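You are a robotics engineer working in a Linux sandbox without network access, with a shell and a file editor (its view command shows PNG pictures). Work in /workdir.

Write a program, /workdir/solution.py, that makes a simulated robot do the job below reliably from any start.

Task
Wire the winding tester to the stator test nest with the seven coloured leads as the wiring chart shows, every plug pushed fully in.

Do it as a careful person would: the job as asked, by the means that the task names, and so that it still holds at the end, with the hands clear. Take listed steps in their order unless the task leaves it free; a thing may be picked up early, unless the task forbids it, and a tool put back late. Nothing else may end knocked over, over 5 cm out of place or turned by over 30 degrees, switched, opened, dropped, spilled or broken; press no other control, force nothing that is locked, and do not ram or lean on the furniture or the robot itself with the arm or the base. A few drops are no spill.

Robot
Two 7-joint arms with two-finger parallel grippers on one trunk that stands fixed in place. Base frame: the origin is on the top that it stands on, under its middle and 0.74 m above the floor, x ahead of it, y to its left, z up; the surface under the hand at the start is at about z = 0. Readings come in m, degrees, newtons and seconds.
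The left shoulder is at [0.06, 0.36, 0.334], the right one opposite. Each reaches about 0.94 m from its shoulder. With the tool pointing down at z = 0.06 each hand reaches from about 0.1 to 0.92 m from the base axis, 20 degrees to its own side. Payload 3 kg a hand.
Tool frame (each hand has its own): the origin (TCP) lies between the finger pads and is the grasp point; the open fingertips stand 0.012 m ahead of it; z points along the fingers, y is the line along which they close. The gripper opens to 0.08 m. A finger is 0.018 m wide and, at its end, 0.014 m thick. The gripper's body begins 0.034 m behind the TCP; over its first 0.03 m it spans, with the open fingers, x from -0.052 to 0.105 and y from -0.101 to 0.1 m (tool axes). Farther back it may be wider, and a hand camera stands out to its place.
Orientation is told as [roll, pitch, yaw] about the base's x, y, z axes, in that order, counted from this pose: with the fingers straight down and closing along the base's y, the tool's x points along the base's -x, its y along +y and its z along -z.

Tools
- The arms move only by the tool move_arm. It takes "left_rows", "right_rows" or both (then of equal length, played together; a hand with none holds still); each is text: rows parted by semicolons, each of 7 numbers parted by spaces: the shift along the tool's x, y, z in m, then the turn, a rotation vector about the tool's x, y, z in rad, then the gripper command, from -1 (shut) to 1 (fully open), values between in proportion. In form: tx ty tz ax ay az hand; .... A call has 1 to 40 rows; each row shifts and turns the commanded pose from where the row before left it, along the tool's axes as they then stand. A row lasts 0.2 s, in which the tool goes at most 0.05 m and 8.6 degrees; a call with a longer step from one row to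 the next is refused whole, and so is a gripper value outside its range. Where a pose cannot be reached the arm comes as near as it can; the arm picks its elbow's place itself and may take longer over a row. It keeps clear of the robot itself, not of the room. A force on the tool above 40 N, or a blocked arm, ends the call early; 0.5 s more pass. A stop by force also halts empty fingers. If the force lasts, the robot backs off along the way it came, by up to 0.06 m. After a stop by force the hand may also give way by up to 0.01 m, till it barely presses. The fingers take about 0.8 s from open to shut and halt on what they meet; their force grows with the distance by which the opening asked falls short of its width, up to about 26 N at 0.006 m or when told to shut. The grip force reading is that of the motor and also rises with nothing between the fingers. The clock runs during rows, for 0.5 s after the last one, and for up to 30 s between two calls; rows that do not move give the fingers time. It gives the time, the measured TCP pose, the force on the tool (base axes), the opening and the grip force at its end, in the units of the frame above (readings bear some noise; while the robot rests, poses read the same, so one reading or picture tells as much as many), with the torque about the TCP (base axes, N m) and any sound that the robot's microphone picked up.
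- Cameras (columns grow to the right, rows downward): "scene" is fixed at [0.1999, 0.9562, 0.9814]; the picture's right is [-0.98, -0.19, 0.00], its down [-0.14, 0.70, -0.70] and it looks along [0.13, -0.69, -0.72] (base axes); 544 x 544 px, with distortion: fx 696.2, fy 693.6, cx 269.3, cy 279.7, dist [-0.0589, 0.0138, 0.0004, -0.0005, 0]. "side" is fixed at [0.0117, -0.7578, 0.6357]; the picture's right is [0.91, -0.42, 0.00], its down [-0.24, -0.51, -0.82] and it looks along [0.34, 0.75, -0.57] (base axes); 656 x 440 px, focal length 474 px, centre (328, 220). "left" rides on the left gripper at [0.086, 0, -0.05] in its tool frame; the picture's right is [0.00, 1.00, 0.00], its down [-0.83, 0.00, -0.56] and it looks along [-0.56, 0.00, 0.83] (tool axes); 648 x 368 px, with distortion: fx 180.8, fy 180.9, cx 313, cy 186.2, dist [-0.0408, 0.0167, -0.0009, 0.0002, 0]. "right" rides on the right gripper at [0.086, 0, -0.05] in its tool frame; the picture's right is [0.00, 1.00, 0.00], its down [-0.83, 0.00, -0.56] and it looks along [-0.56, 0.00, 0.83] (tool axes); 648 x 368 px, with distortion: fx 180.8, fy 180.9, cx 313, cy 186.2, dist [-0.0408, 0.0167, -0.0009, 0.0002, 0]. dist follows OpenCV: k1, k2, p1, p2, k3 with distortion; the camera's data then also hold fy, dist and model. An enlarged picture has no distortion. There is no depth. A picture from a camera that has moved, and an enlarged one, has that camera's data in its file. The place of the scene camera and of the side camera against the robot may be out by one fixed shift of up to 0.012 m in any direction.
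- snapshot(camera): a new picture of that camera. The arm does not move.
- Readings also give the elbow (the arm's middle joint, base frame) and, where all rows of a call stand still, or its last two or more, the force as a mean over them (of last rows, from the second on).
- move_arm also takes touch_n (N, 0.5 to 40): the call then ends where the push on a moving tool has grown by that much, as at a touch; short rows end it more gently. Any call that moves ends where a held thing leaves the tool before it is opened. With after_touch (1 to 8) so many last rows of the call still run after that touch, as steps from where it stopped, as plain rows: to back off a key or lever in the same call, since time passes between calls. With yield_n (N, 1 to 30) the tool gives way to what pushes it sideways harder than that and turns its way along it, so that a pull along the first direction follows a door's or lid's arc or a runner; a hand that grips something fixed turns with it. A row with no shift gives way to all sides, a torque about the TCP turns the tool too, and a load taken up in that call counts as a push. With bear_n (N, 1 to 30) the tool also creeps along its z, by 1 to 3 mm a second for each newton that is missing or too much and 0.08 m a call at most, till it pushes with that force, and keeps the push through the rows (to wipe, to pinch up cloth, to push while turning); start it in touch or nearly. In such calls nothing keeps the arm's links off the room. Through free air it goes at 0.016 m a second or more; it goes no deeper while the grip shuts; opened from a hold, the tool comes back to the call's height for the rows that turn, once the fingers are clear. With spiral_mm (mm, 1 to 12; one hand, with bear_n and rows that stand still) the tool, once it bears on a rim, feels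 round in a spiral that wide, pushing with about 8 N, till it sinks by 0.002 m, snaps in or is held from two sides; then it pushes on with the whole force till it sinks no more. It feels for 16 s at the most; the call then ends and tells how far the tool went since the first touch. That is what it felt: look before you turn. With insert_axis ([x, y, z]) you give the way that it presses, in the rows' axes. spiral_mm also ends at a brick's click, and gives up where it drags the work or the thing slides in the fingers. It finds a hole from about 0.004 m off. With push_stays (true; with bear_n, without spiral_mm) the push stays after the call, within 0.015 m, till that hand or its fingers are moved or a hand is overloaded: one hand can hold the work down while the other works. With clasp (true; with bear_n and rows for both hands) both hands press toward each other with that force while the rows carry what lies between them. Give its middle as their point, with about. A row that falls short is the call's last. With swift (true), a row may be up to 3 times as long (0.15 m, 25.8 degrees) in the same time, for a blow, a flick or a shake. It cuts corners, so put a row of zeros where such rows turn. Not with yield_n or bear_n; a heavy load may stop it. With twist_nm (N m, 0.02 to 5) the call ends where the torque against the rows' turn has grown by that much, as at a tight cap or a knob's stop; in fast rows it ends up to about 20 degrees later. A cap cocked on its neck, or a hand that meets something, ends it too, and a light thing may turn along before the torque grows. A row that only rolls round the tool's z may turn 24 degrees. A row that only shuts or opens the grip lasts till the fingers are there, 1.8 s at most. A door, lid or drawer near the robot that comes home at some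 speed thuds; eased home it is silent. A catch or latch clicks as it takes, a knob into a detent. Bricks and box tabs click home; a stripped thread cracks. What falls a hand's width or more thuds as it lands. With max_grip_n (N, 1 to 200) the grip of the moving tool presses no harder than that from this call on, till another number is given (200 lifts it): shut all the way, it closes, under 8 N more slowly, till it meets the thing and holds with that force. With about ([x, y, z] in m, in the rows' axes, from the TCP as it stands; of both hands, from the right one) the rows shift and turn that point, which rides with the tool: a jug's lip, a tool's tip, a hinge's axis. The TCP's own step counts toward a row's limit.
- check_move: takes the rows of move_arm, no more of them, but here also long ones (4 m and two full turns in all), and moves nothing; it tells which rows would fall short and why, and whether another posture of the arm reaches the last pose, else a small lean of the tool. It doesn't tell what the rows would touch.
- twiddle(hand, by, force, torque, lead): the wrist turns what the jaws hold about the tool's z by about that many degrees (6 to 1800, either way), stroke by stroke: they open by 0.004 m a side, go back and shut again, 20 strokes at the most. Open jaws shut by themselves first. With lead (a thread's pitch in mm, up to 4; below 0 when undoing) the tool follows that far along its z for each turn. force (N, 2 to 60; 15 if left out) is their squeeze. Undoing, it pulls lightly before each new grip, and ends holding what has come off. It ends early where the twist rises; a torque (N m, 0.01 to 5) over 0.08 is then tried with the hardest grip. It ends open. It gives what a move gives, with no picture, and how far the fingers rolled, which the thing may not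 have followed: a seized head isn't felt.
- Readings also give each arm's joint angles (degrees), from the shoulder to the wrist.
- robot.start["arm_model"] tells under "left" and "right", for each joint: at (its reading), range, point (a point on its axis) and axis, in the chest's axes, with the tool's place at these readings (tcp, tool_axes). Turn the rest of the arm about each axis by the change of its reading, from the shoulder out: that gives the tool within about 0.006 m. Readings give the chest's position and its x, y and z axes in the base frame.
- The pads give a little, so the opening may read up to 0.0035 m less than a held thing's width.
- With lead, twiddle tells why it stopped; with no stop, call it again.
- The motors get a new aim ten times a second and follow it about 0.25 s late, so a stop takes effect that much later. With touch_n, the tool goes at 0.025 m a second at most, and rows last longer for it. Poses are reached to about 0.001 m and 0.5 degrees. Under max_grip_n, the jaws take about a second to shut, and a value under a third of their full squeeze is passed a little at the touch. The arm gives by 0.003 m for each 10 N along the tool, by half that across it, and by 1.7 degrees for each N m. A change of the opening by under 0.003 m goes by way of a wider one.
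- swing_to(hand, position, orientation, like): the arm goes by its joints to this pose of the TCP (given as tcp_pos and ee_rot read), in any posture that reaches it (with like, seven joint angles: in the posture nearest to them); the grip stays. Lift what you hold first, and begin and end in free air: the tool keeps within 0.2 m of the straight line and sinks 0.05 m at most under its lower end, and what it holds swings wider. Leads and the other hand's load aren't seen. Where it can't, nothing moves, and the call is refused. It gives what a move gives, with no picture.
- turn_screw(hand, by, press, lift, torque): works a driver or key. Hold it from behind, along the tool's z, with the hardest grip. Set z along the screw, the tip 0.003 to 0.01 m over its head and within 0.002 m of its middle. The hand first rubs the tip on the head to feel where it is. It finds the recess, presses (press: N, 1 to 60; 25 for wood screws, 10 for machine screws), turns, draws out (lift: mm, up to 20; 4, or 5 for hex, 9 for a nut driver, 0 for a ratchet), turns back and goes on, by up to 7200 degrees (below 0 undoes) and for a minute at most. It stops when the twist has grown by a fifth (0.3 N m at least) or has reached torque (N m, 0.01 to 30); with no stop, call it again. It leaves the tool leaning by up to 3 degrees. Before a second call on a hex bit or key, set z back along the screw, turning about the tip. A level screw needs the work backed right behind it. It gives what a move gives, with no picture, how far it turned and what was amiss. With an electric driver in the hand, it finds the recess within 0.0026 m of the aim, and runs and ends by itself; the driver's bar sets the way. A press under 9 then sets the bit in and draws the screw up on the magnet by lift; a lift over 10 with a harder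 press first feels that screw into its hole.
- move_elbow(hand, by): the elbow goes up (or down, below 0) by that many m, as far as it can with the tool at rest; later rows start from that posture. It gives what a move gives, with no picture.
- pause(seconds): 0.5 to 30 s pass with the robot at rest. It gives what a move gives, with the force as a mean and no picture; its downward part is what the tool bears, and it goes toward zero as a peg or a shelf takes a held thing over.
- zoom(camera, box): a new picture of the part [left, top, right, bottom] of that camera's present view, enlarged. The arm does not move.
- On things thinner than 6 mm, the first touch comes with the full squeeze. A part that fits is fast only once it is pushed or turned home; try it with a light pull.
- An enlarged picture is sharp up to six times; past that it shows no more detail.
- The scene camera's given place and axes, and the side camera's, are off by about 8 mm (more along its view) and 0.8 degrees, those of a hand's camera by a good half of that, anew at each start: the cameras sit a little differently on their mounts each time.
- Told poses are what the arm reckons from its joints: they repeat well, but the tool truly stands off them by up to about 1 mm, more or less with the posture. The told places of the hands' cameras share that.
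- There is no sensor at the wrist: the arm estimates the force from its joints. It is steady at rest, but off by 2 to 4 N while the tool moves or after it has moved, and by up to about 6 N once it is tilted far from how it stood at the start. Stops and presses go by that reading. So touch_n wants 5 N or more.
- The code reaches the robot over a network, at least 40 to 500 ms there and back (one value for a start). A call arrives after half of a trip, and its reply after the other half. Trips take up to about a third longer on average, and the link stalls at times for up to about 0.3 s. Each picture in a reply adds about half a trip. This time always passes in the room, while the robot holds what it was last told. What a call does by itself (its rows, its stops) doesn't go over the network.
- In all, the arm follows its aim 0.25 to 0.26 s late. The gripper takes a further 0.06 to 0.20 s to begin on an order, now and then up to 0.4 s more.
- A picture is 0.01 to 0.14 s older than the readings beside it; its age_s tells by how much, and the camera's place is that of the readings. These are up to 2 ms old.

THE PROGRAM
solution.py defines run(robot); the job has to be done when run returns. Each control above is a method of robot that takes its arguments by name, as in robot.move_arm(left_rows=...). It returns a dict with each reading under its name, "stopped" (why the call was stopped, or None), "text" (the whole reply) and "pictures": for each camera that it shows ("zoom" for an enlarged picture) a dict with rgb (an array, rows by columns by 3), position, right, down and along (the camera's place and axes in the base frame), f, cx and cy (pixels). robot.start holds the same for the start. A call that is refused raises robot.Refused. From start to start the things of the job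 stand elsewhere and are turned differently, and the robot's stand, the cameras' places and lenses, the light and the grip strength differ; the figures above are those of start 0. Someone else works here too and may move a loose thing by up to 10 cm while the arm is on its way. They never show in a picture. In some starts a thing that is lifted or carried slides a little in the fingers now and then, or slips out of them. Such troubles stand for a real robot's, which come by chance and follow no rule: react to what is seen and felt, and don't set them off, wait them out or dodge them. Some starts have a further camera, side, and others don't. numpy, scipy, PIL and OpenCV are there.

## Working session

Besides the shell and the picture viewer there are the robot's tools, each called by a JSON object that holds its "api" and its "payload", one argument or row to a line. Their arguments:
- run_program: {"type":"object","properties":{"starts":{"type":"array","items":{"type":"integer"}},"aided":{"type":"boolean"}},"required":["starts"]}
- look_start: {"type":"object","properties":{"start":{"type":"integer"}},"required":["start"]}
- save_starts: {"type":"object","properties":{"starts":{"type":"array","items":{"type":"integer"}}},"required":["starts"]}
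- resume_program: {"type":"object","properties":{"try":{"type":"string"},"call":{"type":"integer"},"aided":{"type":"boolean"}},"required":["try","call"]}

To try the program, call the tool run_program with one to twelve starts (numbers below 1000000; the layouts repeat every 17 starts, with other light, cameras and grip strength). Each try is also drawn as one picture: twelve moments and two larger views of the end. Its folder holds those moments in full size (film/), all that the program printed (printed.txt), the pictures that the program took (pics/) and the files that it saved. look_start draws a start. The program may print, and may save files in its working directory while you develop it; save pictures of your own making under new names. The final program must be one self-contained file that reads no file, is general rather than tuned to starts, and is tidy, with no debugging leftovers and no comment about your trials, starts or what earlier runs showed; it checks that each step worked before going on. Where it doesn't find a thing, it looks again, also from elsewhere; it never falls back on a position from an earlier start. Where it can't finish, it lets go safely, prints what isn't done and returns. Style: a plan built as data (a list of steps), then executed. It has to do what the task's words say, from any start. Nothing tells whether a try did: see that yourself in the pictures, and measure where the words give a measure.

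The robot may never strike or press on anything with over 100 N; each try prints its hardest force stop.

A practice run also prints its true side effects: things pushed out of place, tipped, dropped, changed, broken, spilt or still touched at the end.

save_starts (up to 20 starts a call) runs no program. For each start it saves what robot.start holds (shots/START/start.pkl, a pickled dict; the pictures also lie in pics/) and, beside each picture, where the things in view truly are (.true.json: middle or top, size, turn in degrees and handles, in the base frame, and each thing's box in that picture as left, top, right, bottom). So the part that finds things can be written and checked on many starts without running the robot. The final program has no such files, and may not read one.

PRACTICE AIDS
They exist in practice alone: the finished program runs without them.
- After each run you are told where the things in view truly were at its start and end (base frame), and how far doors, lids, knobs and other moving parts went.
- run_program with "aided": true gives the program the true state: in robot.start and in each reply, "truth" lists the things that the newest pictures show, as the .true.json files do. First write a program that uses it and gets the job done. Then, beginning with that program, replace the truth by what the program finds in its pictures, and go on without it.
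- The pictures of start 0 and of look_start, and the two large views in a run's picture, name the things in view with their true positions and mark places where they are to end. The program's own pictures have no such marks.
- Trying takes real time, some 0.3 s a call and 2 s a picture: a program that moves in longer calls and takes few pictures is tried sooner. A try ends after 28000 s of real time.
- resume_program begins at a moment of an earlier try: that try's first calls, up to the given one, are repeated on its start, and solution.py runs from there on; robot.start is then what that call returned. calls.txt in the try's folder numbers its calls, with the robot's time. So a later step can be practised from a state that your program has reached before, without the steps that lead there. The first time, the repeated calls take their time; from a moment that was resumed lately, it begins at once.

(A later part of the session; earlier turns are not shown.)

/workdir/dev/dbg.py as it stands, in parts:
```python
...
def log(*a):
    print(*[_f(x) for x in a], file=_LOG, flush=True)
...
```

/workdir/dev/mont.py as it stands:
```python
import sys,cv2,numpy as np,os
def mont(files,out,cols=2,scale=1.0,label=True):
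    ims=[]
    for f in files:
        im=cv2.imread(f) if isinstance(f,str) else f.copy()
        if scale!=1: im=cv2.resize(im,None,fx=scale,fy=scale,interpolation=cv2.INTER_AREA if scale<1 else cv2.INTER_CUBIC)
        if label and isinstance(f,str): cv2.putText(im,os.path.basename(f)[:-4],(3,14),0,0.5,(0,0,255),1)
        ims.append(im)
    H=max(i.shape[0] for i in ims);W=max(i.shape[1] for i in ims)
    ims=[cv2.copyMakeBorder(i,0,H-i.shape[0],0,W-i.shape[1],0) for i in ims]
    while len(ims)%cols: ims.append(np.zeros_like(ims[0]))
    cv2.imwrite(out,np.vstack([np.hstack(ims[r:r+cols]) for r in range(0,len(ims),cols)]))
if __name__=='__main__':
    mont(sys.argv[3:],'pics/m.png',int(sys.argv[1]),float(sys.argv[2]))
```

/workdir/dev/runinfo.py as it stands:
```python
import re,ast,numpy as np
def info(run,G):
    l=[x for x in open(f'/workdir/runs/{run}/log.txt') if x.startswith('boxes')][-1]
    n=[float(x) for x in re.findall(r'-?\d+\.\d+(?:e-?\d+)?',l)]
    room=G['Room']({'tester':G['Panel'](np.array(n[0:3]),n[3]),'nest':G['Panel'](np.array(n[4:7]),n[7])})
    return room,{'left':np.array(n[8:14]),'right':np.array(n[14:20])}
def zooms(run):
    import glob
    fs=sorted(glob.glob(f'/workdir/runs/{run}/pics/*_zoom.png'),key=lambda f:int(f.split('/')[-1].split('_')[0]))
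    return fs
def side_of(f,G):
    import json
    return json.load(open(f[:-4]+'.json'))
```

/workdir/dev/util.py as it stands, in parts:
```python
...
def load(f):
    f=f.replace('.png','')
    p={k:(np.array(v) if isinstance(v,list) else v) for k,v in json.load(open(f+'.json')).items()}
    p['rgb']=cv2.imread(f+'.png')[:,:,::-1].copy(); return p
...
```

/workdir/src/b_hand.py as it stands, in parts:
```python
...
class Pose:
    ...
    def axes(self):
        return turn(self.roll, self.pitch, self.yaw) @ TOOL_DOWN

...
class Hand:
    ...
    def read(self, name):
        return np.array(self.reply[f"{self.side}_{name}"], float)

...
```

```bash
cd /workdir; python3 /tmp/sh2.py; cat dev/shifts.py | head -60
```

```text
246
plug 77
   dist 0 0.2 n 14 ok 6 |dyaw| [23. 55.] miss [0.011 0.044]
   dist 0.2 0.25 n 9 ok 5 |dyaw| [37. 45.] miss [0.007 0.024]
   dist 0.25 0.3 n 17 ok 10 |dyaw| [31. 51.] miss [0.012 0.023]
   dist 0.3 0.35 n 9 ok 9 |dyaw| [16. 21.] miss [0.014 0.021]
   dist 0.35 0.4 n 5 ok 3 |dyaw| [18. 26.] miss [0.025 0.06 ]
   dist 0.4 0.6 n 23 ok 23 |dyaw| [10. 14.] miss [0.01  0.013]
   off 0 15 n 20 ok 18 |dyaw| [10. 18.] miss [0.012 0.019]
   off 15 30 n 17 ok 14 |dyaw| [15. 32.] miss [0.013 0.047]
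   off 30 45 n 13 ok 9 |dyaw| [19. 51.] miss [0.015 0.026]
   off 45 70 n 15 ok 9 |dyaw| [26. 42.] miss [0.006 0.011]
   off 70 181 n 12 ok 6 |dyaw| [24. 52.] miss [0.01  0.037]
   turn 0 15 n 31 ok 25 |dyaw| [14. 24.] miss [0.008 0.014]
   turn 15 30 n 24 ok 18 |dyaw| [17. 41.] miss [0.012 0.023]
   turn 30 45 n 9 ok 4 |dyaw| [37. 57.] miss [0.017 0.033]
   turn 45 70 n 11 ok 8 |dyaw| [17. 50.] miss [0.037 0.051]
   turn 70 181 n 2 ok 1 |dyaw| [39. 49.] miss [0.01  0.013]
short 143
   dist 0 0.2 n 11 ok 5 |dyaw| [51. 61.] miss [0.049 0.075]
   dist 0.2 0.25 n 15 ok 7 |dyaw| [45. 52.] miss [0.027 0.048]
   dist 0.25 0.3 n 25 ok 11 |dyaw| [32. 61.] miss [0.04  0.067]
   dist 0.3 0.35 n 28 ok 15 |dyaw| [40. 62.] miss [0.038 0.08 ]
   dist 0.35 0.4 n 39 ok 18 |dyaw| [22. 35.] miss [0.034 0.06 ]
   dist 0.4 0.6 n 25 ok 22 |dyaw| [13. 27.] miss [0.021 0.032]
   off 0 15 n 41 ok 19 |dyaw| [34. 52.] miss [0.046 0.073]
   off 15 30 n 63 ok 36 |dyaw| [24. 54.] miss [0.025 0.051]
   off 30 45 n 24 ok 12 |dyaw| [32. 51.] miss [0.027 0.054]
   off 45 70 n 9 ok 7 |dyaw| [40. 51.] miss [0.027 0.043]
   off 70 181 n 6 ok 4 |dyaw| [14. 30.] miss [0.043 0.063]
   turn 0 15 n 49 ok 40 |dyaw| [22. 31.] miss [0.023 0.045]
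   turn 15 30 n 34 ok 16 |dyaw| [32. 53.] miss [0.041 0.059]
   turn 30 45 n 23 ok 8 |dyaw| [25. 52.] miss [0.033 0.062]
   turn 45 70 n 25 ok 10 |dyaw| [38. 63.] miss [0.041 0.081]
   turn 70 181 n 12 ok 4 |dyaw| [48. 65.] miss [0.056 0.063]
long 26
   dist 0 0.2 n 3 ok 2 |dyaw| [ 78. 117.] miss [0.066 0.119]
   dist 0.2 0.25 n 8 ok 0 |dyaw| [55. 78.] miss [0.058 0.17 ]
   dist 0.25 0.3 n 7 ok 3 |dyaw| [32. 76.] miss [0.102 0.118]
   dist 0.3 0.35 n 3 ok 0 |dyaw| [40. 40.] miss [0.014 0.037]
   dist 0.35 0.4 n 4 ok 0 |dyaw| [13. 17.] miss [0.036 0.04 ]
   dist 0.4 0.6 n 1 ok 1 |dyaw| [6. 6.] miss [0.029 0.029]
   off 0 15 n 18 ok 4 |dyaw| [44. 85.] miss [0.047 0.106]
   off 15 30 n 4 ok 1 |dyaw| [ 8. 13.] miss [0.033 0.046]
   off 70 181 n 4 ok 1 |dyaw| [22. 50.] miss [0.09  0.135]
   turn 0 15 n 4 ok 1 |dyaw| [ 9. 15.] miss [0.043 0.057]
   turn 15 30 n 5 ok 1 |dyaw| [11. 18.] miss [0.037 0.039]
   turn 30 45 n 5 ok 0 |dyaw| [40. 42.] miss [0.038 0.14 ]
   turn 45 70 n 5 ok 1 |dyaw| [25. 59.] miss [0.057 0.103]
   turn 70 181 n 7 ok 3 |dyaw| [ 83. 114.] miss [0.103 0.153]
[0] [0.55428832] 39.70913697206516 [20.03493785 48.15134754]
[1] [-0.52909314] 39.70913697206516 [23.68051716 39.79681618]
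[0, 1] [ 0.3502155  -0.42672081] 39.70913697206516 [19.44733411 40.57895382]
[2] [-2.94529445] 39.70913697206516 [24.06430115 43.02165034]
[0, 2] [ 0.3473368  -2.24358559] 39.70913697206516 [20.74241181 42.34101733]
import re,sys,glob,numpy as np
wrap=lambda a:(a+180)%360-180
def shifts(pat):
    out=[]
    for d in sorted(glob.glob('/workdir/runs/'+pat)):
        L=open(d+'/log.txt').read().split('\n'); head=None
        for i,l in enumerate(L):
            if l.startswith('=='): head=l
            if not l.startswith('shift'): continue
            col=head.split()[2 if 'spread' in head else 1]
            t=l.split(')')[-1].split(); r=dict(run=d.split('start')[-1],col=col,spread='spread' in head,len=float(t[0]),flip=float(t[1]),skew=float(t[2]),whole=t[3]=='True',line=i,n=head.count('Plug'))
            r['before']=[tuple(map(float,p)) for p in re.findall(r'Plug\(\[(-?[\d.]+), (-?[\d.]+)\] y(-?[\d.]+)',head)]
            lay=None; res='?'
            for j in range(i+1,len(L)):
                m=L[j]
                if m.startswith('lay'): lay=[float(x) for x in re.findall(r'-?\d+\.\d+',m)[:5]]
                if m.startswith('TROUBLE'): res='trouble'; break
                if m.startswith('==') and col in m:
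                    ps=[tuple(map(float,p)) for p in re.findall(r'Plug\(\[(-?[\d.]+), (-?[\d.]+)\] y(-?[\d.]+)',m)]
                    if lay and ps:
                        p=min(ps,key=lambda p:np.hypot(p[0]-lay[1],p[1]-lay[2])); a=np.radians(lay[4]); dx,dy=p[0]-lay[1],p[1]-lay[2]
                        r.update(cost=lay[0],aim=lay[1:3],yaw=wrap(lay[4]),ahead=dx*np.cos(a)+dy*np.sin(a),side=-dx*np.sin(a)+dy*np.cos(a),dyaw=wrap(p[2]-lay[4]),got=p)
                    for m2 in L[j+1:]:
                        if m2.startswith(('shift','hover','TROUBLE','==')): res=m2.split()[0]; break
                    break
            r['res']=res; out.append(r)
    return out
if __name__=='__main__':
    S=[s for s in shifts(sys.argv[1])]
    for lo,hi in ((0,.03),(.05,.075),(.075,.105),(.105,.16),(.16,.26),(.26,.5)):
      for n in (1,2):
        T=[s for s in S if lo<=s['len']<hi and not s['whole'] and not s['spread'] and s['n']==n]; U=[s for s in T if 'ahead' in s]
        if not U: continue
        q=lambda k,f=lambda x:x: np.round(np.percentile([f(s[k]) for s in U],[15,50,85]),3)
        print(lo,hi,'ends',n,'n',len(T),'ok',sum(s['res']=='hover' for s in T),'trouble',sum(s['res']=='trouble' for s in T),'ahead',q('ahead'),'side',q('side',abs),'dyaw',q('dyaw',abs))
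    print('spread',[(sum(s['spread'] and s['whole']==w for s in S)) for w in (True,False)])
    if len(sys.argv)>2:
        for s in S:
            if s['run'] in sys.argv[2:] and 'ahead' in s: print(s['run'],s['line'],s['col'],'S'*s['spread']+'W'*s['whole'],s['len'],s['skew'],[(round(a,2),round(b,2),round(c)) for a,b,c in s['before']],'c',s['cost'],np.round(s['aim'],2),round(s['yaw']),'->',(round(s['got'][0],2),round(s['got'][1],2),round(s['got'][2])),s['res'])
```

```bash
cd /workdir; for s in 41 48 49; do echo == $s; grep -n -B6 -A8 LIMIT runs/020_start$s/log.txt | cut -c1-260 | head -70; done
```

```text
== 41
253-release [0.4235, 0.171, 0.0538] None None 0.0191
254-gaps tester {'yellow': 0.2, 'blue': -0.7}
255-press yellow tester 0.0009
256-push False [-0.0005, 0.0011, 0.0001] [-24.5, -3.4, 4.4] None 0.0118
257-release [0.436, 0.2022, 0.0546] None None 0.0187
258-gaps tester {'yellow': -0.9, 'blue': 0.0}
259:LIMIT ['move', 'rise', 'overlook', 'survey'] Pose([0.452, 0.1951, 0.2132] y-1.2 p12.6 r-0.2) [-6.2, -5.0, -13.1]
260-TROUBLE the right arm stopped: stopped (right hand): the force on the tool passed its limit at 48 N (the readings are from after the stop); the commanded pose is now the measured one
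261:LIMIT ['move', 'rise', 'let_go', 'execute'] Pose([0.4358, 0.1478, 0.2214] y-0.4 p6.8 r-5.8) [-5.2, 9.0, -24.8]
262:LIMIT ['move', 'rise', 'overlook', 'survey'] Pose([0.4289, 0.1515, 0.2266] y-0.1 p7.3 r-5.8) [-2.7, 3.6, -12.9]
263-TROUBLE the right arm stopped: stopped (right hand): the force on the tool passed its limit at 47 N (the readings are from after the stop); the commanded pose is now the measured one
264:LIMIT ['move', 'rise', 'let_go', 'execute'] Pose([0.4204, 0.1386, 0.2315] y-0.6 p4.4 r-6.7) [-2.5, 5.1, -15.0]
265-swung right 1240.5 [2.8, -32.8, 12.4, 152.6, 11.1, 79.7, 8.1]
266-swung left 1242.8 [29.8, -24.0, 1.4, 146.5, 11.2, 75.0, 26.3]
267-== black 1240.5 [['Plug([0.238, -0.1301] y-107.2 s0.94)', 66], ['Plug([0.3019, 0.143] y-130.4 s0.92)', 66]] map_056.jpg
268-shift right Pose([0.3058, 0.1476, 0.0132] y-158.4 p0.0 r0.0) 0.006 0 -28 False
269-cable -0.0035 0.0065 0.912
270-cable grip 0.0122 [-0.0004, 0.0001, -0.0001]
271-lay 0.055 [0.1802, 0.059, 0.0] 192.0 Pose([0.1849, 0.06, 0.088] y192.0 p0.2 r0.0) Pose([0.1849, 0.06, 0.026] y192.0 p0.2 r0.0)
272-swung right 1279.3 [11.2, -29.8, 4.9, 148.2, 7.8, 81.1, 12.6]
== 48
61-push True [-0.0028, -0.0006, -0.0002] [-0.6, -0.4, 2.8] None 0.012
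62-release [0.4225, 0.224, 0.0566] None None 0.019
63-gaps tester {'blue': 6.6}
64-press blue tester 0.0054
65-push False [0.001, -0.0004, -0.0] [-22.2, -7.3, 3.2] snap 0.0117
66-release [0.435, 0.2237, 0.0563] None None 0.0189
67:LIMIT ['move', 'go', 'leave_plug', 'press'] Pose([0.4351, 0.2218, 0.0816] y0.2 p-16.1 r0.2) [0.3, -0.2, 1.5]
68-short ['leave_plug', 'press', 'inspect', 'plug_in'] Pose([0.4351, 0.2218, 0.0816] y0.2 p-16.1 r0.2) Pose([0.425, 0.2226, 0.1724] y0.2 p-15.8 r0.3) [37.9, 44.5, 23.9, 97.0, -48.1, 41.2, 91.0] [0.3, -0.2, 1.5] stopped in row 2 (right hand): the force on the t
69-TROUBLE the right arm stopped: stopped in row 2 (right hand): the force on the tool passed its limit at 40 N (the readings are from after the stop); the commanded pose is now the measured one
70-swung right 284.6 [-13.6, -30.4, 44.3, 142.2, 28.8, 81.8, 13.6]
71-swung left 286.5 [11.0, -34.2, 0.3, 153.3, 4.0, 80.6, 9.7]
72-== blue 284.6 [['Plug([0.2045, -0.2196] y-82.5 s0.99)', 66]] map_016.jpg
73-lies blue 0.0 0.0
74-hover Plug([0.2045, -0.2196] y-82.5 s0.99) Plug([0.2054, -0.2237] y-82.4 s1.00) [] close_017.jpg
75-lies blue 0.0 0.0
== 49
202-lies black 0.0 0.0
203-grip 0.0118 [0.0002, -0.0005, -0.0005] [-2.2, 0.6, -1.4] [51.1, 42.1, 19.2, 111.6, 5.6, 30.7, -102.6]
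204-route left Pose([0.2389, -0.216, 0.088] y-163.7 p-16.0 r0.0) Pose([0.3179, -0.3358, 0.088] y-0.1 p-16.0 r0.0)
205-held [] 0.0118 [-0.9, 0.2, -1.2] 931.3
206-push False [0.0047, -0.0, -0.0005] [-14.6, 7.9, -0.1] snap 0.0118
207-release [0.4357, -0.3369, 0.0583] None None 0.0192
208:LIMIT ['move', 'go', 'leave_plug', 'plug_in'] Pose([0.4353, -0.3356, 0.0944] y-0.2 p-15.6 r0.2) [-1.8, 0.7, -0.9]
209-short ['leave_plug', 'plug_in', 'connect', 'execute'] Pose([0.4353, -0.3356, 0.0944] y-0.2 p-15.6 r0.2) Pose([0.4258, -0.3363, 0.1749] y-0.3 p-15.7 r0.4) [76.1, 60.4, -19.1, 64.6, 2.7, 50.4, 65.5] [-1.8, 0.7, -0.9] stopped in row 2 (left hand): the force o
210-TROUBLE the left arm stopped: stopped in row 2 (left hand): the force on the tool passed its limit at 40 N (the readings are from after the stop); the commanded pose is now the measured one
211-swung left 947.2 [35.5, -20.6, 1.4, 141.8, 12.5, 75.2, 31.9]
212-swung right 949.4 [10.3, -35.5, -1.6, 153.2, 2.1, 82.2, 8.5]
213-== green 947.2 [['Plug([0.2632, 0.1909] y83.8 s0.99)', 66], ['Plug([0.1653, -0.3657] y-107.8 s0.99)', 66]] map_046.jpg
214-lies green 0.0 0.0
215-lies green 0.0 0.0
216-hover Plug([0.2632, 0.1909] y83.8 s0.99) Plug([0.2639, 0.1926] y83.6 s1.00) [] close_047.jpg
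```

```bash
cd /workdir; sed -n 236,259p runs/020_start41/log.txt | cut -c1-200; cat dev/at.py | head -30; ls runs/020_start41 | head -20; ls runs/020_start41/pics | wc -l; awk '$0 ~ /./' runs/020_start41/calls.txt | head -5
```

```text
lies yellow 0.0 0.0
hover Plug([0.37, -0.0895] y21.3 s0.95) Plug([0.3715, -0.0897] y21.6 s0.98) [] close_055.jpg
lies yellow 0.0 0.0
grip 0.0117 [0.0004, -0.0006, 0.0006] [0.6, 2.3, 2.8] [-106.5, -28.2, 148.9, 160.4, -20.5, -20.9, 45.9]
route right Pose([0.318, -0.0994, 0.088] y21.6 p-16.0 r0.0) Pose([0.3184, 0.2028, 0.088] y-0.1 p-16.0 r0.0)
held [] 0.0117 [-1.1, 0.3, 1.1] 1153.4
push True [-0.0155, 0.0009, -0.0002] [-2.8, 2.0, 1.3] None 0.0117
spiral [-0.0057, 0.0015, -0.0025] stopped in row 2 (ri None
push True [-0.0014, 0.001, -0.0005] [-0.9, 5.2, -1.8] snap 0.0117
release [0.4251, 0.2025, 0.0569] None None 0.0187
gaps tester {'yellow': -1.7, 'blue': -1.1}
press blue tester 0.0006
push True [-0.0012, 0.0008, -0.0001] [0.6, 5.5, 0.6] None 0.012
release [0.4262, 0.1706, 0.0537] None None 0.0191
gaps tester {'yellow': 0.1, 'blue': 2.2}
press blue tester 0.0021
push True [-0.0029, 0.0012, 0.0007] [-0.5, 4.8, 0.8] None 0.012
release [0.4235, 0.171, 0.0538] None None 0.0191
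gaps tester {'yellow': 0.2, 'blue': -0.7}
press yellow tester 0.0009
push False [-0.0005, 0.0011, 0.0001] [-24.5, -3.4, 4.4] None 0.0118
release [0.436, 0.2022, 0.0546] None None 0.0187
gaps tester {'yellow': -0.9, 'blue': 0.0}
LIMIT ['move', 'rise', 'overlook', 'survey'] Pose([0.452, 0.1951, 0.2132] y-1.2 p12.6 r-0.2) [-6.2, -5.0, -13.1]
import sys,ast; sys.path.insert(0,'/workdir/dev')
import runinfo
run,t0,t1=sys.argv[1],float(sys.argv[2]),float(sys.argv[3])
calls=[l.split() for l in open(f'/workdir/runs/{run}/calls.txt') if l.split()[3]=='zoom']
fs=runinfo.zooms(run); ls=[ast.literal_eval(l) for l in open(f'/workdir/runs/{run}/looks.txt')]
assert len(fs)==len(calls),(len(fs),len(calls))
for f,l,c in zip(fs,ls,calls):
    if t0<=float(c[1])<=t1 and (len(sys.argv)<5 or l[0] in sys.argv[4:]):
        print(f); print(f.split('/')[-1],'call',c[0],c[1],l[:5],file=sys.stderr)
calls.txt
close_003.jpg
close_005.jpg
close_007.jpg
close_009.jpg
close_010.jpg
close_012.jpg
close_014.jpg
close_015.jpg
close_017.jpg
close_018.jpg
close_020.jpg
close_021.jpg
close_023.jpg
close_024.jpg
close_026.jpg
close_027.jpg
close_029.jpg
close_030.jpg
close_032.jpg
448
1 1.3 s swing_to
2 1.4 s zoom
3 3.0 s swing_to
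4 3.1 s zoom
5 6.1 s move_arm
```

```bash
cd /workdir; awk '$2>1195 && $2<1245' runs/020_start41/calls.txt; ls runs/020_start41/pics | tail -260 | head -120 | tr '\n' ' '; ls runs/020_start41/film
```

```text
547 1195.7 s move_arm
548 1196.7 s move_arm
549 1198.9 s move_arm
550 1200.9 s move_arm
551 1202.1 s move_arm
552 1203.5 s move_arm
553 1203.6 s check_move
554 1205.4 s move_arm
555 1205.5 s zoom
556 1207.0 s move_arm
557 1208.1 s move_arm
558 1209.9 s move_arm
559 1210.9 s move_arm
560 1213.1 s move_arm
561 1214.9 s move_arm
562 1215.9 s move_arm
563 1217.1 s move_arm
564 1217.2 s check_move
565 1219.1 s move_arm
566 1219.2 s zoom
567 1220.6 s move_arm
568 1222.3 s swing_to
569 1223.7 s move_arm
570 1224.9 s move_arm
571 1228.6 s move_arm
572 1229.9 s swing_to
573 1232.6 s move_arm
574 1234.8 s move_arm
575 1237.0 s move_arm
576 1240.5 s swing_to
577 1240.7 s zoom
578 1242.8 s swing_to
579 1242.9 s zoom
337_zoom.json 337_zoom.png 339_zoom.json 339_zoom.png 343_zoom.json 343_zoom.png 345_zoom.json 345_zoom.png 356_zoom.json 356_zoom.png 359_zoom.json 359_zoom.png 362_zoom.json 362_zoom.png 366_zoom.json 366_zoom.png 370_zoom.json 370_zoom.png 372_zoom.json 372_zoom.png 376_zoom.json 376_zoom.png 378_zoom.json 378_zoom.png 387_zoom.json 387_zoom.png 391_zoom.json 391_zoom.png 393_zoom.json 393_zoom.png 397_zoom.json 397_zoom.png 399_zoom.json 399_zoom.png 411_zoom.json 411_zoom.png 415_zoom.json 415_zoom.png 417_zoom.json 417_zoom.png 421_zoom.json 421_zoom.png 430_zoom.json 430_zoom.png 437_zoom.json 437_zoom.png 440_zoom.json 440_zoom.png 442_zoom.json 442_zoom.png 446_zoom.json 446_zoom.png 458_zoom.json 458_zoom.png 460_zoom.json 460_zoom.png 464_zoom.json 464_zoom.png 472_zoom.json 472_zoom.png 479_zoom.json 479_zoom.png 482_zoom.json 482_zoom.png 485_zoom.json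 485_zoom.png 489_zoom.json 489_zoom.png 497_zoom.json 497_zoom.png 504_zoom.json 504_zoom.png 507_zoom.json 507_zoom.png 509_zoom.json 509_zoom.png 513_zoom.json 513_zoom.png 516_zoom.json 516_zoom.png 526_zoom.json 526_zoom.png 532_zoom.json 532_zoom.png 535_zoom.json 535_zoom.png 538_zoom.json 538_zoom.png 541_zoom.json 541_zoom.png 543_zoom.json 543_zoom.png 547_zoom.json 547_zoom.png 549_zoom.json 549_zoom.png 560_zoom.json 560_zoom.png 563_zoom.json 563_zoom.png 565_zoom.json 565_zoom.png 569_zoom.json 569_zoom.png 578_zoom.json 578_zoom.png 589_zoom.json 589_zoom.png 600_zoom.json 600_zoom.png 611_zoom.json 611_zoom.png 623_zoom.json 623_zoom.png 634_zoom.json 634_zoom.png 636_zoom.json 636_zoom.png 640_zoom.json 640_zoom.png 00_0s.png
01_51s.png
02_109s.png
03_185s.png
04_300s.png
05_486s.png
06_670s.png
07_885s.png
08_1089s.png
09_1347s.png
10_1663s.png
11_2028s.png
```

```bash
cd /workdir; python3 - <<'E'
import re,glob,pickle,numpy as np
from scipy.spatial.transform import Rotation as Ro
st=pickle.load(open(sorted(glob.glob('shots/*/start.pkl'))[0],'rb'))
am=st['arm_model']
print({k:(v if k!='joints' else None) for k,v in am['right'].items()})
for j in am['right'].get('joints',[]): print(j)
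E
grep -h '^grip' runs/020_*/log.txt | sed 's/.*\] \[//' | awk -F, '{ if ($3>100 || $3<-100) print }' | wc -l; grep -h '^grip' runs/020_*/log.txt | wc -l
```

```text
{'at': [0.07, -9.93, 1.01, 135.23, 0.21, 54.71, 0.92], 'range': [[-164.0, 164.0], [-99.0, 99.0], [-164.0, 164.0], [6.0, 174.0], [-164.0, 164.0], [-33.0, 179.0], [-209.0, 119.0]], 'point': [[0.06, -0.36, 0.0], [0.06, -0.36, 0.0], [0.0055, -0.3601, 0.3113], [0.0868, -0.3585, 0.3255], [0.4478, -0.3523, 0.1709], [0.4478, -0.3523, 0.1709], [0.5357, -0.3508, 0.0639]], 'axis': [[0.0, 0.0, 1.0], [-0.0012, 1.0, 0.0], [-0.1724, -0.0002, 0.985], [-0.0186, 0.9998, -0.0031], [0.816, 0.0134, -0.5779], [-0.0164, 0.9999, 0.0], [-0.0003, 0.0, -1.0]], 'slides': [False, False, False, False, False, False, False], 'tcp': [0.5357, -0.3508, -0.0361], 'tool_axes': [[-1.0, -0.0004, 0.0003], [-0.0004, 1.0, 0.0], [-0.0003, 0.0, -1.0]]}
10
173
```

```bash
cd /workdir; cat > /tmp/fk.py <<'E'
import re,glob,pickle,numpy as np
from scipy.spatial.transform import Rotation as Ro
st=pickle.load(open('shots/0/start.pkl','rb'))
def fk(side,q):
    m=st['arm_model'][side]; pts=[np.array(p,float) for p in m['point']]+[np.array(m['tcp'])]; axes=[np.array(a,float) for a in m['axis']]
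    for i in range(7):
        R=Ro.from_rotvec(axes[i]*np.radians(q[i]-m['at'][i]))
        for k in range(i+1,8):
            pts[k]=pts[i]+R.apply(pts[k]-pts[i])
            if k<7: axes[k]=R.apply(axes[k])
    return np.array(pts)+[0,0,0.3338]
if __name__=='__main__':
  for f in sorted(glob.glob('runs/020_*/log.txt')+glob.glob('runs/019_*/log.txt')):
    L=open(f).read().split('\n')
    for i,l in enumerate(L):
        if l.startswith('grip') and L[i+1].startswith('route'):
            q=eval(l[l.rindex('['):]); side=L[i+1].split()[1]; P=fk(side,q)
            if abs(q[2])>75 or P[3][2]<0.5: print(f[5:17],i+1,side,np.round(q).astype(int),'elbow',P[3].round(2),'wrist',P[4].round(2),'tcp',P[7].round(2))
E
python3 /tmp/fk.py
```

```text
019_start15/ 44 right [ 52  54  18  93 -26  21   2] elbow [ 0.22 -0.1   0.45] wrist [0.29 0.18 0.19] tcp [0.31 0.32 0.02]
019_start15/ 69 left [ 53  53  16  94 -18  20  -9] elbow [0.22 0.11 0.46] wrist [ 0.3  -0.17  0.19] tcp [ 0.32 -0.31  0.02]
019_start15/ 145 left [ 52  57  21  87 -15  26 -32] elbow [0.23 0.1  0.44] wrist [ 0.29 -0.2   0.2 ] tcp [ 0.3  -0.34  0.02]
019_start18/ 91 left [ 57  63  18  75 -26  30   7] elbow [0.21 0.08 0.41] wrist [ 0.29 -0.24  0.19] tcp [ 0.31 -0.38  0.02]
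019_start18/ 116 right [ 42  56  31  96 -56  26  36] elbow [ 0.26 -0.13  0.45] wrist [0.29 0.17 0.2 ] tcp [0.29 0.31 0.02]
019_start18/ 141 left [ 52  54  18  93 -22  21  -6] elbow [0.23 0.11 0.46] wrist [ 0.3  -0.18  0.19] tcp [ 0.32 -0.32  0.02]
019_start18/ 154 right [ 40  69  37  74 -43  36  -7] elbow [ 0.27 -0.12  0.38] wrist [0.34 0.22 0.19] tcp [0.35 0.36 0.02]
019_start18/ 216 left [ 53  50  19 103 -19  16 -17] elbow [0.22 0.11 0.48] wrist [ 0.26 -0.15  0.19] tcp [ 0.26 -0.29  0.02]
019_start18/ 250 right [ 44  63  31  82 -53  33  38] elbow [ 0.26 -0.11  0.42] wrist [0.31 0.21 0.2 ] tcp [0.32 0.34 0.02]
019_start23/ 99 left [ 56  51  15  98 -28  18  12] elbow [0.21 0.1  0.47] wrist [ 0.27 -0.17  0.19] tcp [ 0.28 -0.31  0.02]
019_start23/ 130 right [ 32  58  41 102 -40  29 -41] elbow [ 0.29 -0.15  0.45] wrist [0.28 0.15 0.2 ] tcp [0.24 0.28 0.02]
019_start23/ 154 right [ 41  58  30  90 -60  36  68] elbow [ 0.26 -0.13  0.44] wrist [0.33 0.18 0.21] tcp [0.35 0.3  0.02]
019_start23/ 167 right [ 33  50  32 111 -34  18 -29] elbow [ 0.28 -0.17  0.48] wrist [0.3  0.1  0.19] tcp [0.29 0.23 0.02]
019_start23/ 179 left [ 50  48  22 107  -7  19 -49] elbow [0.22 0.12 0.49] wrist [ 0.26 -0.14  0.2 ] tcp [ 0.26 -0.27  0.02]
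019_start23/ 217 left [ 49  49  27 106 -14  23 -56] elbow [0.22 0.12 0.48] wrist [ 0.22 -0.16  0.2 ] tcp [ 0.2  -0.28  0.02]
019_start23/ 230 left [ 56  63  16  74 -26  30  16] elbow [0.22 0.08 0.41] wrist [ 0.32 -0.23  0.19] tcp [ 0.35 -0.37  0.02]
019_start23/ 277 right [ 43  60  31  86 -54  32  40] elbow [ 0.26 -0.12  0.43] wrist [0.31 0.2  0.2 ] tcp [0.32 0.33 0.02]
019_start23/ 290 left [ 55  60  19  81 -25  27   0] elbow [0.22 0.09 0.42] wrist [ 0.29 -0.22  0.19] tcp [ 0.3  -0.36  0.02]
019_start29/ 72 right [ 40  57  31  95 -52  26  24] elbow [ 0.27 -0.13  0.45] wrist [0.31 0.17 0.2 ] tcp [0.31 0.3  0.02]
019_start29/ 85 right [ 39  71  37  70 -41  38 -11] elbow [ 0.28 -0.12  0.38] wrist [0.37 0.22 0.19] tcp [0.38 0.36 0.02]
019_start29/ 110 right [ 41  70  38  73 -42  37 -13] elbow [ 0.27 -0.11  0.38] wrist [0.33 0.23 0.19] tcp [0.33 0.37 0.02]
019_start29/ 141 right [ 38  48  28 111 -44  15   1] elbow [ 0.26 -0.15  0.49] wrist [0.29 0.1  0.19] tcp [0.27 0.24 0.02]
019_start29/ 153 left [ 53  46  19 110 -16  13 -24] elbow [0.21 0.12 0.5 ] wrist [ 0.24 -0.13  0.2 ] tcp [ 0.24 -0.27  0.02]
019_start29/ 166 left [ 52  50  17 101 -23  17  -5] elbow [0.22 0.11 0.48] wrist [ 0.28 -0.15  0.19] tcp [ 0.3  -0.29  0.02]
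019_start29/ 221 right [ 44  65  32  78 -51  35  32] elbow [ 0.26 -0.11  0.4 ] wrist [0.32 0.22 0.2 ] tcp [0.33 0.36 0.02]
019_start31/ 91 left [ 50  68  26  68 -17  39 -46] elbow [0.24 0.09 0.39] wrist [ 0.33 -0.24  0.2 ] tcp [ 0.33 -0.37  0.02]
019_start31/ 106 left [ 51  56  16  89 -28  23  11] elbow [0.23 0.11 0.44] wrist [ 0.33 -0.18  0.19] tcp [ 0.35 -0.32  0.02]
019_start31/ 118 right [ 34  52  36 110 -56  21   8] elbow [ 0.27 -0.16  0.47] wrist [0.27 0.12 0.19] tcp [0.24 0.25 0.02]
019_start31/ 131 right [ 26  61  44  98 -42  33 -43] elbow [ 0.31 -0.18  0.43] wrist [0.34 0.14 0.2 ] tcp [0.31 0.27 0.02]
019_start31/ 202 right [ 31  55  38 107 -57  23   8] elbow [ 0.29 -0.17  0.46] wrist [0.3  0.12 0.19] tcp [0.27 0.26 0.02]
019_start31/ 245 right [ 45  70  37  72 -57  40  38] elbow [ 0.25 -0.1   0.38] wrist [0.31 0.24 0.2 ] tcp [0.32 0.38 0.02]
019_start33/ 53 right [ 50  47  15 107 -24  13   2] elbow [ 0.23 -0.13  0.49] wrist [0.3  0.12 0.19] tcp [0.32 0.26 0.02]
019_start33/ 78 right [ 51  58  20  85 -28  26   5] elbow [ 0.23 -0.1   0.43] wrist [0.31 0.2  0.19] tcp [0.33 0.34 0.02]
019_start33/ 116 right [-113  -58  122  159  113   34  -16] elbow [ 0.24 -0.12  0.46] wrist [ 0.32 -0.39  0.19] tcp [ 0.33 -0.53  0.02]
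019_start33/ 153 left [ 60  71  18  59 -18  37  -9] elbow [0.2  0.07 0.36] wrist [ 0.3  -0.27  0.19] tcp [ 0.32 -0.41  0.02]
019_start34/ 130 right [ 46  57  27  92 -37  24   4] elbow [ 0.25 -0.12  0.44] wrist [0.3  0.18 0.19] tcp [0.3  0.32 0.02]
019_start34/ 155 right [ 47  49  20 104 -27  16  -6] elbow [ 0.24 -0.13  0.48] wrist [0.29 0.13 0.19] tcp [0.3  0.27 0.02]
019_start34/ 167 left [ 50  46  21 110  -6  17 -49] elbow [0.22 0.12 0.5 ] wrist [ 0.25 -0.13  0.2 ] tcp [ 0.25 -0.26  0.02]
019_start34/ 180 left [ 54  62  22  78 -20  30 -20] elbow [0.22 0.09 0.42] wrist [ 0.28 -0.23  0.19] tcp [ 0.29 -0.37  0.02]
019_start36/ 44 right [ 49  51  18 100 -25  18  -1] elbow [ 0.23 -0.12  0.47] wrist [0.3  0.15 0.19] tcp [0.32 0.29 0.02]
019_start36/ 124 left [ 53  58  17  85 -18  25 -12] elbow [0.23 0.1  0.43] wrist [ 0.31 -0.2   0.19] tcp [ 0.33 -0.34  0.02]
019_start36/ 240 right [-52 -41 134 143 110  18 -61] elbow [-0.05 -0.13  0.53] wrist [ 0.13 -0.01  0.21] tcp [0.26 0.01 0.02]
019_start39/ 261 right [ 45  59  28  88 -35  27  -4] elbow [ 0.25 -0.11  0.43] wrist [0.31 0.19 0.19] tcp [0.31 0.33 0.02]
019_start39/ 358 left [ 53  50  22  99  -3  28 -71] elbow [0.21 0.11 0.48] wrist [ 0.25 -0.18  0.21] tcp [ 0.24 -0.29  0.02]
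019_start39/ 398 right [ -41  -49  113  160  108   57 -145] elbow [-0.09 -0.13  0.52] wrist [ 0.19 -0.12  0.24] tcp [ 0.24 -0.1   0.02]
019_start43/ 112 right [ 53  55  17  91 -26  21   5] elbow [ 0.22 -0.1   0.45] wrist [0.29 0.19 0.19] tcp [0.31 0.33 0.02]
019_start43/ 217 left [ 60  56  10  87  -6  23 -17] elbow [0.2  0.09 0.44] wrist [ 0.28 -0.2   0.19] tcp [ 0.32 -0.34  0.02]
019_start43/ 230 right [ 45  48  21 102   0  26 -70] elbow [ 0.24 -0.13  0.49] wrist [0.31 0.14 0.21] tcp [0.32 0.25 0.02]
019_start43/ 268 left [ 57  66  22  69 -17  35 -28] elbow [0.21 0.08 0.39] wrist [ 0.28 -0.26  0.2 ] tcp [ 0.29 -0.4   0.02]
019_start45/ 77 left [ 56  58  17  84 -19  26  -8] elbow [0.22 0.09 0.43] wrist [ 0.29 -0.21  0.19] tcp [ 0.31 -0.35  0.02]
019_start45/ 90 right [ 52  54  19  93 -30  21   8] elbow [ 0.23 -0.11  0.45] wrist [0.29 0.18 0.19] tcp [0.31 0.32 0.02]
019_start45/ 127 left [ 62  48   7 102 -31  17  40] elbow [0.19 0.1  0.49] wrist [ 0.27 -0.16  0.2 ] tcp [ 0.29 -0.29  0.02]
019_start56/ 389 right [ -48  -39  118  155   97   48 -154] elbow [-0.04 -0.14  0.55] wrist [ 0.19 -0.08  0.24] tcp [ 0.23 -0.07  0.02]
019_start56/ 412 right [-130  -47  128  154  100   20    0] elbow [ 0.28 -0.2   0.51] wrist [ 0.35 -0.42  0.19] tcp [ 0.34 -0.56  0.02]
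019_start56/ 493 left [  55   54   20   84  -10   58 -146] elbow [0.21 0.1  0.45] wrist [ 0.28 -0.22  0.24] tcp [ 0.26 -0.27  0.02]
020_start35/ 81 right [ 38  55  38 103 -31  30 -56] elbow [ 0.26 -0.14  0.46] wrist [0.25 0.16 0.2 ] tcp [0.21 0.28 0.02]
020_start35/ 156 right [ 48  50  21 101 -50  22  47] elbow [ 0.23 -0.12  0.48] wrist [0.29 0.15 0.2 ] tcp [0.29 0.28 0.02]
020_start35/ 206 right [ 40  49  34 114 -31  19 -38] elbow [ 0.25 -0.14  0.49] wrist [0.23 0.12 0.2 ] tcp [0.19 0.25 0.02]
020_start35/ 329 left [ 54  49  18 104 -22  15  -9] elbow [0.21 0.11 0.48] wrist [ 0.25 -0.15  0.19] tcp [ 0.26 -0.29  0.02]
020_start35/ 363 right [ 43  59  32  90 -56  29  38] elbow [ 0.25 -0.12  0.44] wrist [0.29 0.19 0.2 ] tcp [0.29 0.32 0.02]
020_start37/ 57 right [ 46  70  35  71 -48  37  17] elbow [ 0.25 -0.1   0.38] wrist [0.31 0.24 0.19] tcp [0.31 0.38 0.02]
020_start37/ 82 left [ 55  62  18  76 -26  29   8] elbow [0.22 0.08 0.41] wrist [ 0.3  -0.23  0.19] tcp [ 0.33 -0.37  0.02]
020_start37/ 107 left [ 48  46  16 110 -15  12 -16] elbow [0.23 0.14 0.5 ] wrist [ 0.3  -0.1   0.19] tcp [ 0.33 -0.24  0.02]
020_start37/ 119 right [ 32  53  34 105 -35  22 -29] elbow [ 0.29 -0.17  0.47] wrist [0.32 0.11 0.2 ] tcp [0.31 0.25 0.02]
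020_start37/ 163 left [ 54  59  22  80 -49  43  89] elbow [0.22 0.09 0.43] wrist [ 0.28 -0.23  0.22] tcp [ 0.32 -0.33  0.02]
020_start37/ 197 left [ 57  58  15  85 -29  25  24] elbow [0.21 0.09 0.44] wrist [ 0.29 -0.21  0.19] tcp [ 0.31 -0.35  0.02]
020_start37/ 220 right [ 42  62  32  86 -52  30  27] elbow [ 0.26 -0.12  0.42] wrist [0.31 0.2  0.19] tcp [0.31 0.34 0.02]
020_start38/ 93 left [ 53  60  23  84 -26  27 -10] elbow [0.22 0.09 0.43] wrist [ 0.27 -0.22  0.19] tcp [ 0.28 -0.36  0.02]
020_start38/ 120 right [ 56  72  29  60 -51  46  59] elbow [ 0.21 -0.07  0.36] wrist [0.28 0.28 0.21] tcp [0.31 0.4  0.02]
020_start38/ 297 left [ 53  51  16  98 -26  18   8] elbow [0.22 0.11 0.47] wrist [ 0.29 -0.16  0.19] tcp [ 0.31 -0.3   0.02]
020_start38/ 366 right [ 38  49  34 113 -32  19 -37] elbow [ 0.26 -0.15  0.49] wrist [0.25 0.11 0.2 ] tcp [0.21 0.24 0.02]
020_start38/ 378 left [ 50  57  23  90 -18  25 -31] elbow [0.23 0.11 0.44] wrist [ 0.29 -0.19  0.2 ] tcp [ 0.29 -0.33  0.02]
020_start38/ 412 right [ 41  59  33  91 -51  27  19] elbow [ 0.26 -0.13  0.44] wrist [0.3  0.18 0.19] tcp [0.3  0.32 0.02]
020_start41/ 50 right [ 46  70  34  70 -47  37  16] elbow [ 0.25 -0.1   0.38] wrist [0.32 0.24 0.19] tcp [0.33 0.38 0.02]
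020_start41/ 202 right [-143  -28  139  166  -18  -19   69] elbow [ 0.26 -0.28  0.58] wrist [ 0.28 -0.4   0.21] tcp [ 0.4  -0.42  0.02]
020_start41/ 239 right [-106  -28  149  160  -20  -21   46] elbow [ 0.16 -0.17  0.58] wrist [ 0.26 -0.2   0.2 ] tcp [ 0.35 -0.1   0.02]
020_start42/ 54 left [ 53  60  19  82 -24  26  -2] elbow [0.22 0.09 0.42] wrist [ 0.3  -0.21  0.19] tcp [ 0.32 -0.35  0.02]
020_start42/ 67 left [ 54  50  15 101 -25  16   3] elbow [0.22 0.11 0.48] wrist [ 0.28 -0.15  0.19] tcp [ 0.3  -0.29  0.02]
020_start42/ 114 left [-104  -49  126  156   97   24   13] elbow [0.19 0.12 0.51] wrist [0.34 0.31 0.2 ] tcp [0.38 0.44 0.02]
020_start42/ 160 right [ 41  66  35  79 -46  33   5] elbow [ 0.27 -0.12  0.4 ] wrist [0.33 0.21 0.19] tcp [0.33 0.35 0.02]
020_start42/ 173 right [ 38  54  32 102 -47  22   4] elbow [ 0.26 -0.14  0.46] wrist [0.29 0.14 0.19] tcp [0.27 0.28 0.02]
020_start44/ 72 right [-72 -52 144 109  66  22 -36] elbow [ 0.01 -0.07  0.47] wrist [0.18 0.15 0.2 ] tcp [0.28 0.24 0.02]
020_start44/ 105 left [ 53  58  18  84 -33  26  23] elbow [0.22 0.1  0.43] wrist [ 0.3  -0.21  0.2 ] tcp [ 0.32 -0.34  0.02]
020_start44/ 186 right [ 45  50  29 108 -33  18 -20] elbow [ 0.24 -0.13  0.48] wrist [0.23 0.14 0.19] tcp [0.21 0.28 0.02]
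020_start44/ 220 right [ 34  54  37 108 -60  21  13] elbow [ 0.27 -0.15  0.47] wrist [0.27 0.13 0.19] tcp [0.23 0.26 0.02]
020_start44/ 254 right [ 45  62  34  81 -62  44  79] elbow [ 0.25 -0.11  0.42] wrist [0.29 0.22 0.21] tcp [0.32 0.33 0.02]
020_start47/ 83 left [ 52  47  23 110 -21  16 -28] elbow [0.21 0.12 0.49] wrist [ 0.21 -0.14  0.2 ] tcp [ 0.2  -0.28  0.02]
020_start47/ 250 right [ 46  64  31  74 -56  54 103] elbow [ 0.25 -0.1   0.41] wrist [0.32 0.24 0.22] tcp [0.37 0.32 0.02]
020_start47/ 263 right [ 35  59  40  99 -43  29 -28] elbow [ 0.28 -0.14  0.44] wrist [0.27 0.17 0.2 ] tcp [0.23 0.3  0.02]
020_start47/ 317 right [-66 -41 152 123  77  15 -62] elbow [-0.01 -0.1   0.52] wrist [0.08 0.11 0.21] tcp [0.17 0.19 0.02]
020_start47/ 365 right [ 48  73  38  65 -58  42  36] elbow [ 0.24 -0.09  0.36] wrist [0.29 0.26 0.2 ] tcp [0.31 0.4  0.02]
020_start48/ 58 right [ 33  49  31 110 -67  22  54] elbow [ 0.28 -0.17  0.49] wrist [0.32 0.1  0.2 ] tcp [0.31 0.22 0.02]
020_start48/ 89 right [-65 -50 139 118  41  23  44] elbow [-0.01 -0.08  0.49] wrist [0.17 0.11 0.2 ] tcp [0.29 0.18 0.02]
020_start48/ 126 right [ 48  56  25  92 -36  23   5] elbow [ 0.24 -0.11  0.45] wrist [0.28 0.19 0.19] tcp [0.28 0.33 0.02]
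020_start48/ 146 left [-144  -24  146  168   21   -7   76] elbow [0.24 0.28 0.59] wrist [0.27 0.37 0.21] tcp [0.36 0.45 0.02]
020_start48/ 210 right [ 32  54  36 107 -56  22  10] elbow [ 0.28 -0.16  0.47] wrist [0.29 0.12 0.19] tcp [0.27 0.26 0.02]
020_start48/ 253 right [ 50  71  34  65 -57  46  62] elbow [ 0.23 -0.08  0.37] wrist [0.29 0.27 0.21] tcp [0.32 0.39 0.02]
020_start49/ 139 left [ 55  65  23  72 -16  34 -35] elbow [0.22 0.08 0.4 ] wrist [ 0.29 -0.25  0.2 ] tcp [ 0.29 -0.39  0.02]
020_start49/ 153 left [ 62  59   4  76 -28  42  85] elbow [0.2  0.08 0.43] wrist [ 0.33 -0.22  0.22] tcp [ 0.39 -0.31  0.02]
020_start49/ 178 left [ 58  62  18  78 -20  28  -7] elbow [0.21 0.08 0.42] wrist [ 0.27 -0.24  0.19] tcp [ 0.29 -0.38  0.02]
020_start49/ 191 right [ 55  52  16  96 -38  21  36] elbow [ 0.21 -0.1   0.47] wrist [0.28 0.17 0.2 ] tcp [0.29 0.31 0.02]
020_start51/ 86 left [ 51  46  21 108  -2  21 -60] elbow [0.21 0.12 0.5 ] wrist [ 0.25 -0.14  0.21] tcp [ 0.25 -0.26  0.02]
020_start51/ 128 right [ 49  49  17 104 -23  15  -6] elbow [ 0.23 -0.13  0.48] wrist [0.3  0.13 0.19] tcp [0.32 0.27 0.02]
020_start51/ 211 left [ 58  61  17  79 -24  28   6] elbow [0.2  0.08 0.42] wrist [ 0.27 -0.24  0.19] tcp [ 0.29 -0.38  0.02]
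020_start73/ 133 right [ 48  46  22 113 -38  12   7] elbow [ 0.23 -0.13  0.5 ] wrist [0.26 0.11 0.19] tcp [0.24 0.25 0.02]
020_start73/ 176 right [ 38  50  27 103 -12  26 -65] elbow [ 0.27 -0.15  0.48] wrist [0.33 0.12 0.21] tcp [0.34 0.24 0.02]
020_start73/ 211 right [-122  -50  126  154  100   24    1] elbow [ 0.26 -0.16  0.5 ] wrist [ 0.35 -0.39  0.19] tcp [ 0.35 -0.53  0.02]
020_start73/ 318 right [-114  -62  120  156  108   37   -9] elbow [ 0.25 -0.12  0.44] wrist [ 0.34 -0.41  0.19] tcp [ 0.35 -0.55  0.02]
020_start90/ 141 right [-130  -48  127  152  102   21   -8] elbow [ 0.28 -0.2   0.51] wrist [ 0.36 -0.42  0.19] tcp [ 0.35 -0.56  0.02]
```

```bash
cd /workdir; cat > solution.py <<'E'
def run(robot):
    r = robot.pause(seconds=0.5)
    print(r["text"])
    for cam in ("scene", "side", "left", "right"):
        try:
            robot.snapshot(camera=cam)
        except robot.Refused as e:
            print(e)
    robot.zoom(camera="scene", box=[100, 100, 400, 400])
E
```

```text
(no output)
```

{"api": "resume_program", "payload": {
  "try": "020_start41",
  "call": 567
}}

```text
start 41: the program ran to its end; ended at 1223 s after 6 calls; force stops 1, the hardest at 46 N; side effects: yellow test lead is still touched; picture: runs/021_start41/film.png
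truly, at the start (base frame, m): white test lead middle [0.193, 0.078, 0.003]; white plug middle [0.207, 0.347, 0.006], turned 170.0 degrees; white plug middle [0.18, -0.192, 0.006], turned 133.0 degrees; red test lead middle [0.207, 0.003, 0.003]; red plug middle [0.225, 0.272, 0.006], turned 36.0 degrees; red plug middle [0.188, -0.266, 0.006], turned 136.0 degrees; green test lead middle [0.262, -0.025, 0.003]; green plug middle [0.272, 0.244, 0.006], turned 174.0 degrees; green plug middle [0.253, -0.295, 0.006], turned 164.0 degrees; black test lead middle [0.298, 0.067, 0.003]; black plug middle [0.288, 0.337, 0.006], turned 176.0 degrees; black plug middle [0.309, -0.203, 0.006], turned 136.0 degrees; yellow test lead middle [0.335, -0.066, 0.003]; yellow plug middle [0.324, 0.203, 0.006], turned 179.0 degrees; yellow plug middle [0.346, -0.336, 0.006], turned 176.0 degrees; orange test lead middle [0.413, 0.057, 0.003]
truly, at the end (base frame, m): white test lead middle [0.186, 0.078, 0.003]; white plug middle [0.207, 0.347, 0.006], turned 166.0 degrees; white plug middle [0.183, -0.191, 0.006], turned 172.0 degrees; red test lead middle [0.207, -0.021, 0.003]; red plug middle [0.222, 0.248, 0.006], turned 25.0 degrees; red plug middle [0.185, -0.29, 0.006], turned 50.0 degrees; green test lead middle [0.257, -0.025, 0.003]; green plug middle [0.251, 0.245, 0.006], turned 174.0 degrees; green plug middle [0.253, -0.295, 0.006], turned 152.0 degrees; black test lead middle [0.354, 0.084, 0.074]; black plug middle [0.361, 0.175, 0.039], turned -3.0 degrees; black plug middle [0.243, -0.106, 0.006], turned 161.0 degrees; yellow test lead middle [0.429, 0.107, 0.143]; yellow plug middle [0.432, 0.204, 0.051], turned 0.0 degrees; yellow plug middle [0.432, -0.071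, 0.05], turned -103.0 degrees; orange test lead middle [0.315, 0.112, 0.031]
time_s: 1221.7
left_tcp_pos: [0.3212, 0.6189, 0.4207]
left_ee_rot: [0.3, 0.2, 0.2]
left_ft_force: [-1.0, 1.0, 0.8]
left_mean force: [-0.74, 1.06, 0.97]
left_ft_torque: [-0.22, -0.11, 0.15]
left_width: 0.08
left_finger_force: 0.0
left_joint angles: [2.6, -45.0, -35.6, 137.5, -24.9, 82.3, -20.5]
left_elbow: [-0.1141, 0.4161, 0.6051]
right_tcp_pos: [0.4515, 0.1946, 0.213]
right_ee_rot: [-0.2, 12.9, -1.0]
right_ft_force: [-7.0, -7.5, -13.6]
right_mean force: [-6.97, -6.86, -13.9]
right_ft_torque: [0.36, -0.33, -0.31]
right_width: 0.0225
right_finger_force: 4.3
right_joint angles: [-96.5, -42.2, 137.7, 84.1, 37.7, 75.8, 34.4]
right_elbow: [0.144, -0.1101, 0.5269]
chest position: [0.0001, -0.0, 0.3339]
chest axes: [[1.0, 0.0, -0.0002], [0.0, 1.0, 0.0], [0.0002, 0.0, 1.0]]
head pan, tilt: [-3.4, 63.2]
stops so far: 1, the hardest at 46 N
```

```bash
cd /workdir; cp keep/v020.py solution.py; ls runs/021_start41/pics | tail -14; python3 dev/mont.py 3 1.0 $(ls runs/021_start41/pics/*.png | tail -5)
```

```text
627_scene.json
627_scene.png
628_side.json
628_side.png
629_left.json
629_left.png
630_right.json
630_right.png
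631_zoom.json
631_zoom.png
```

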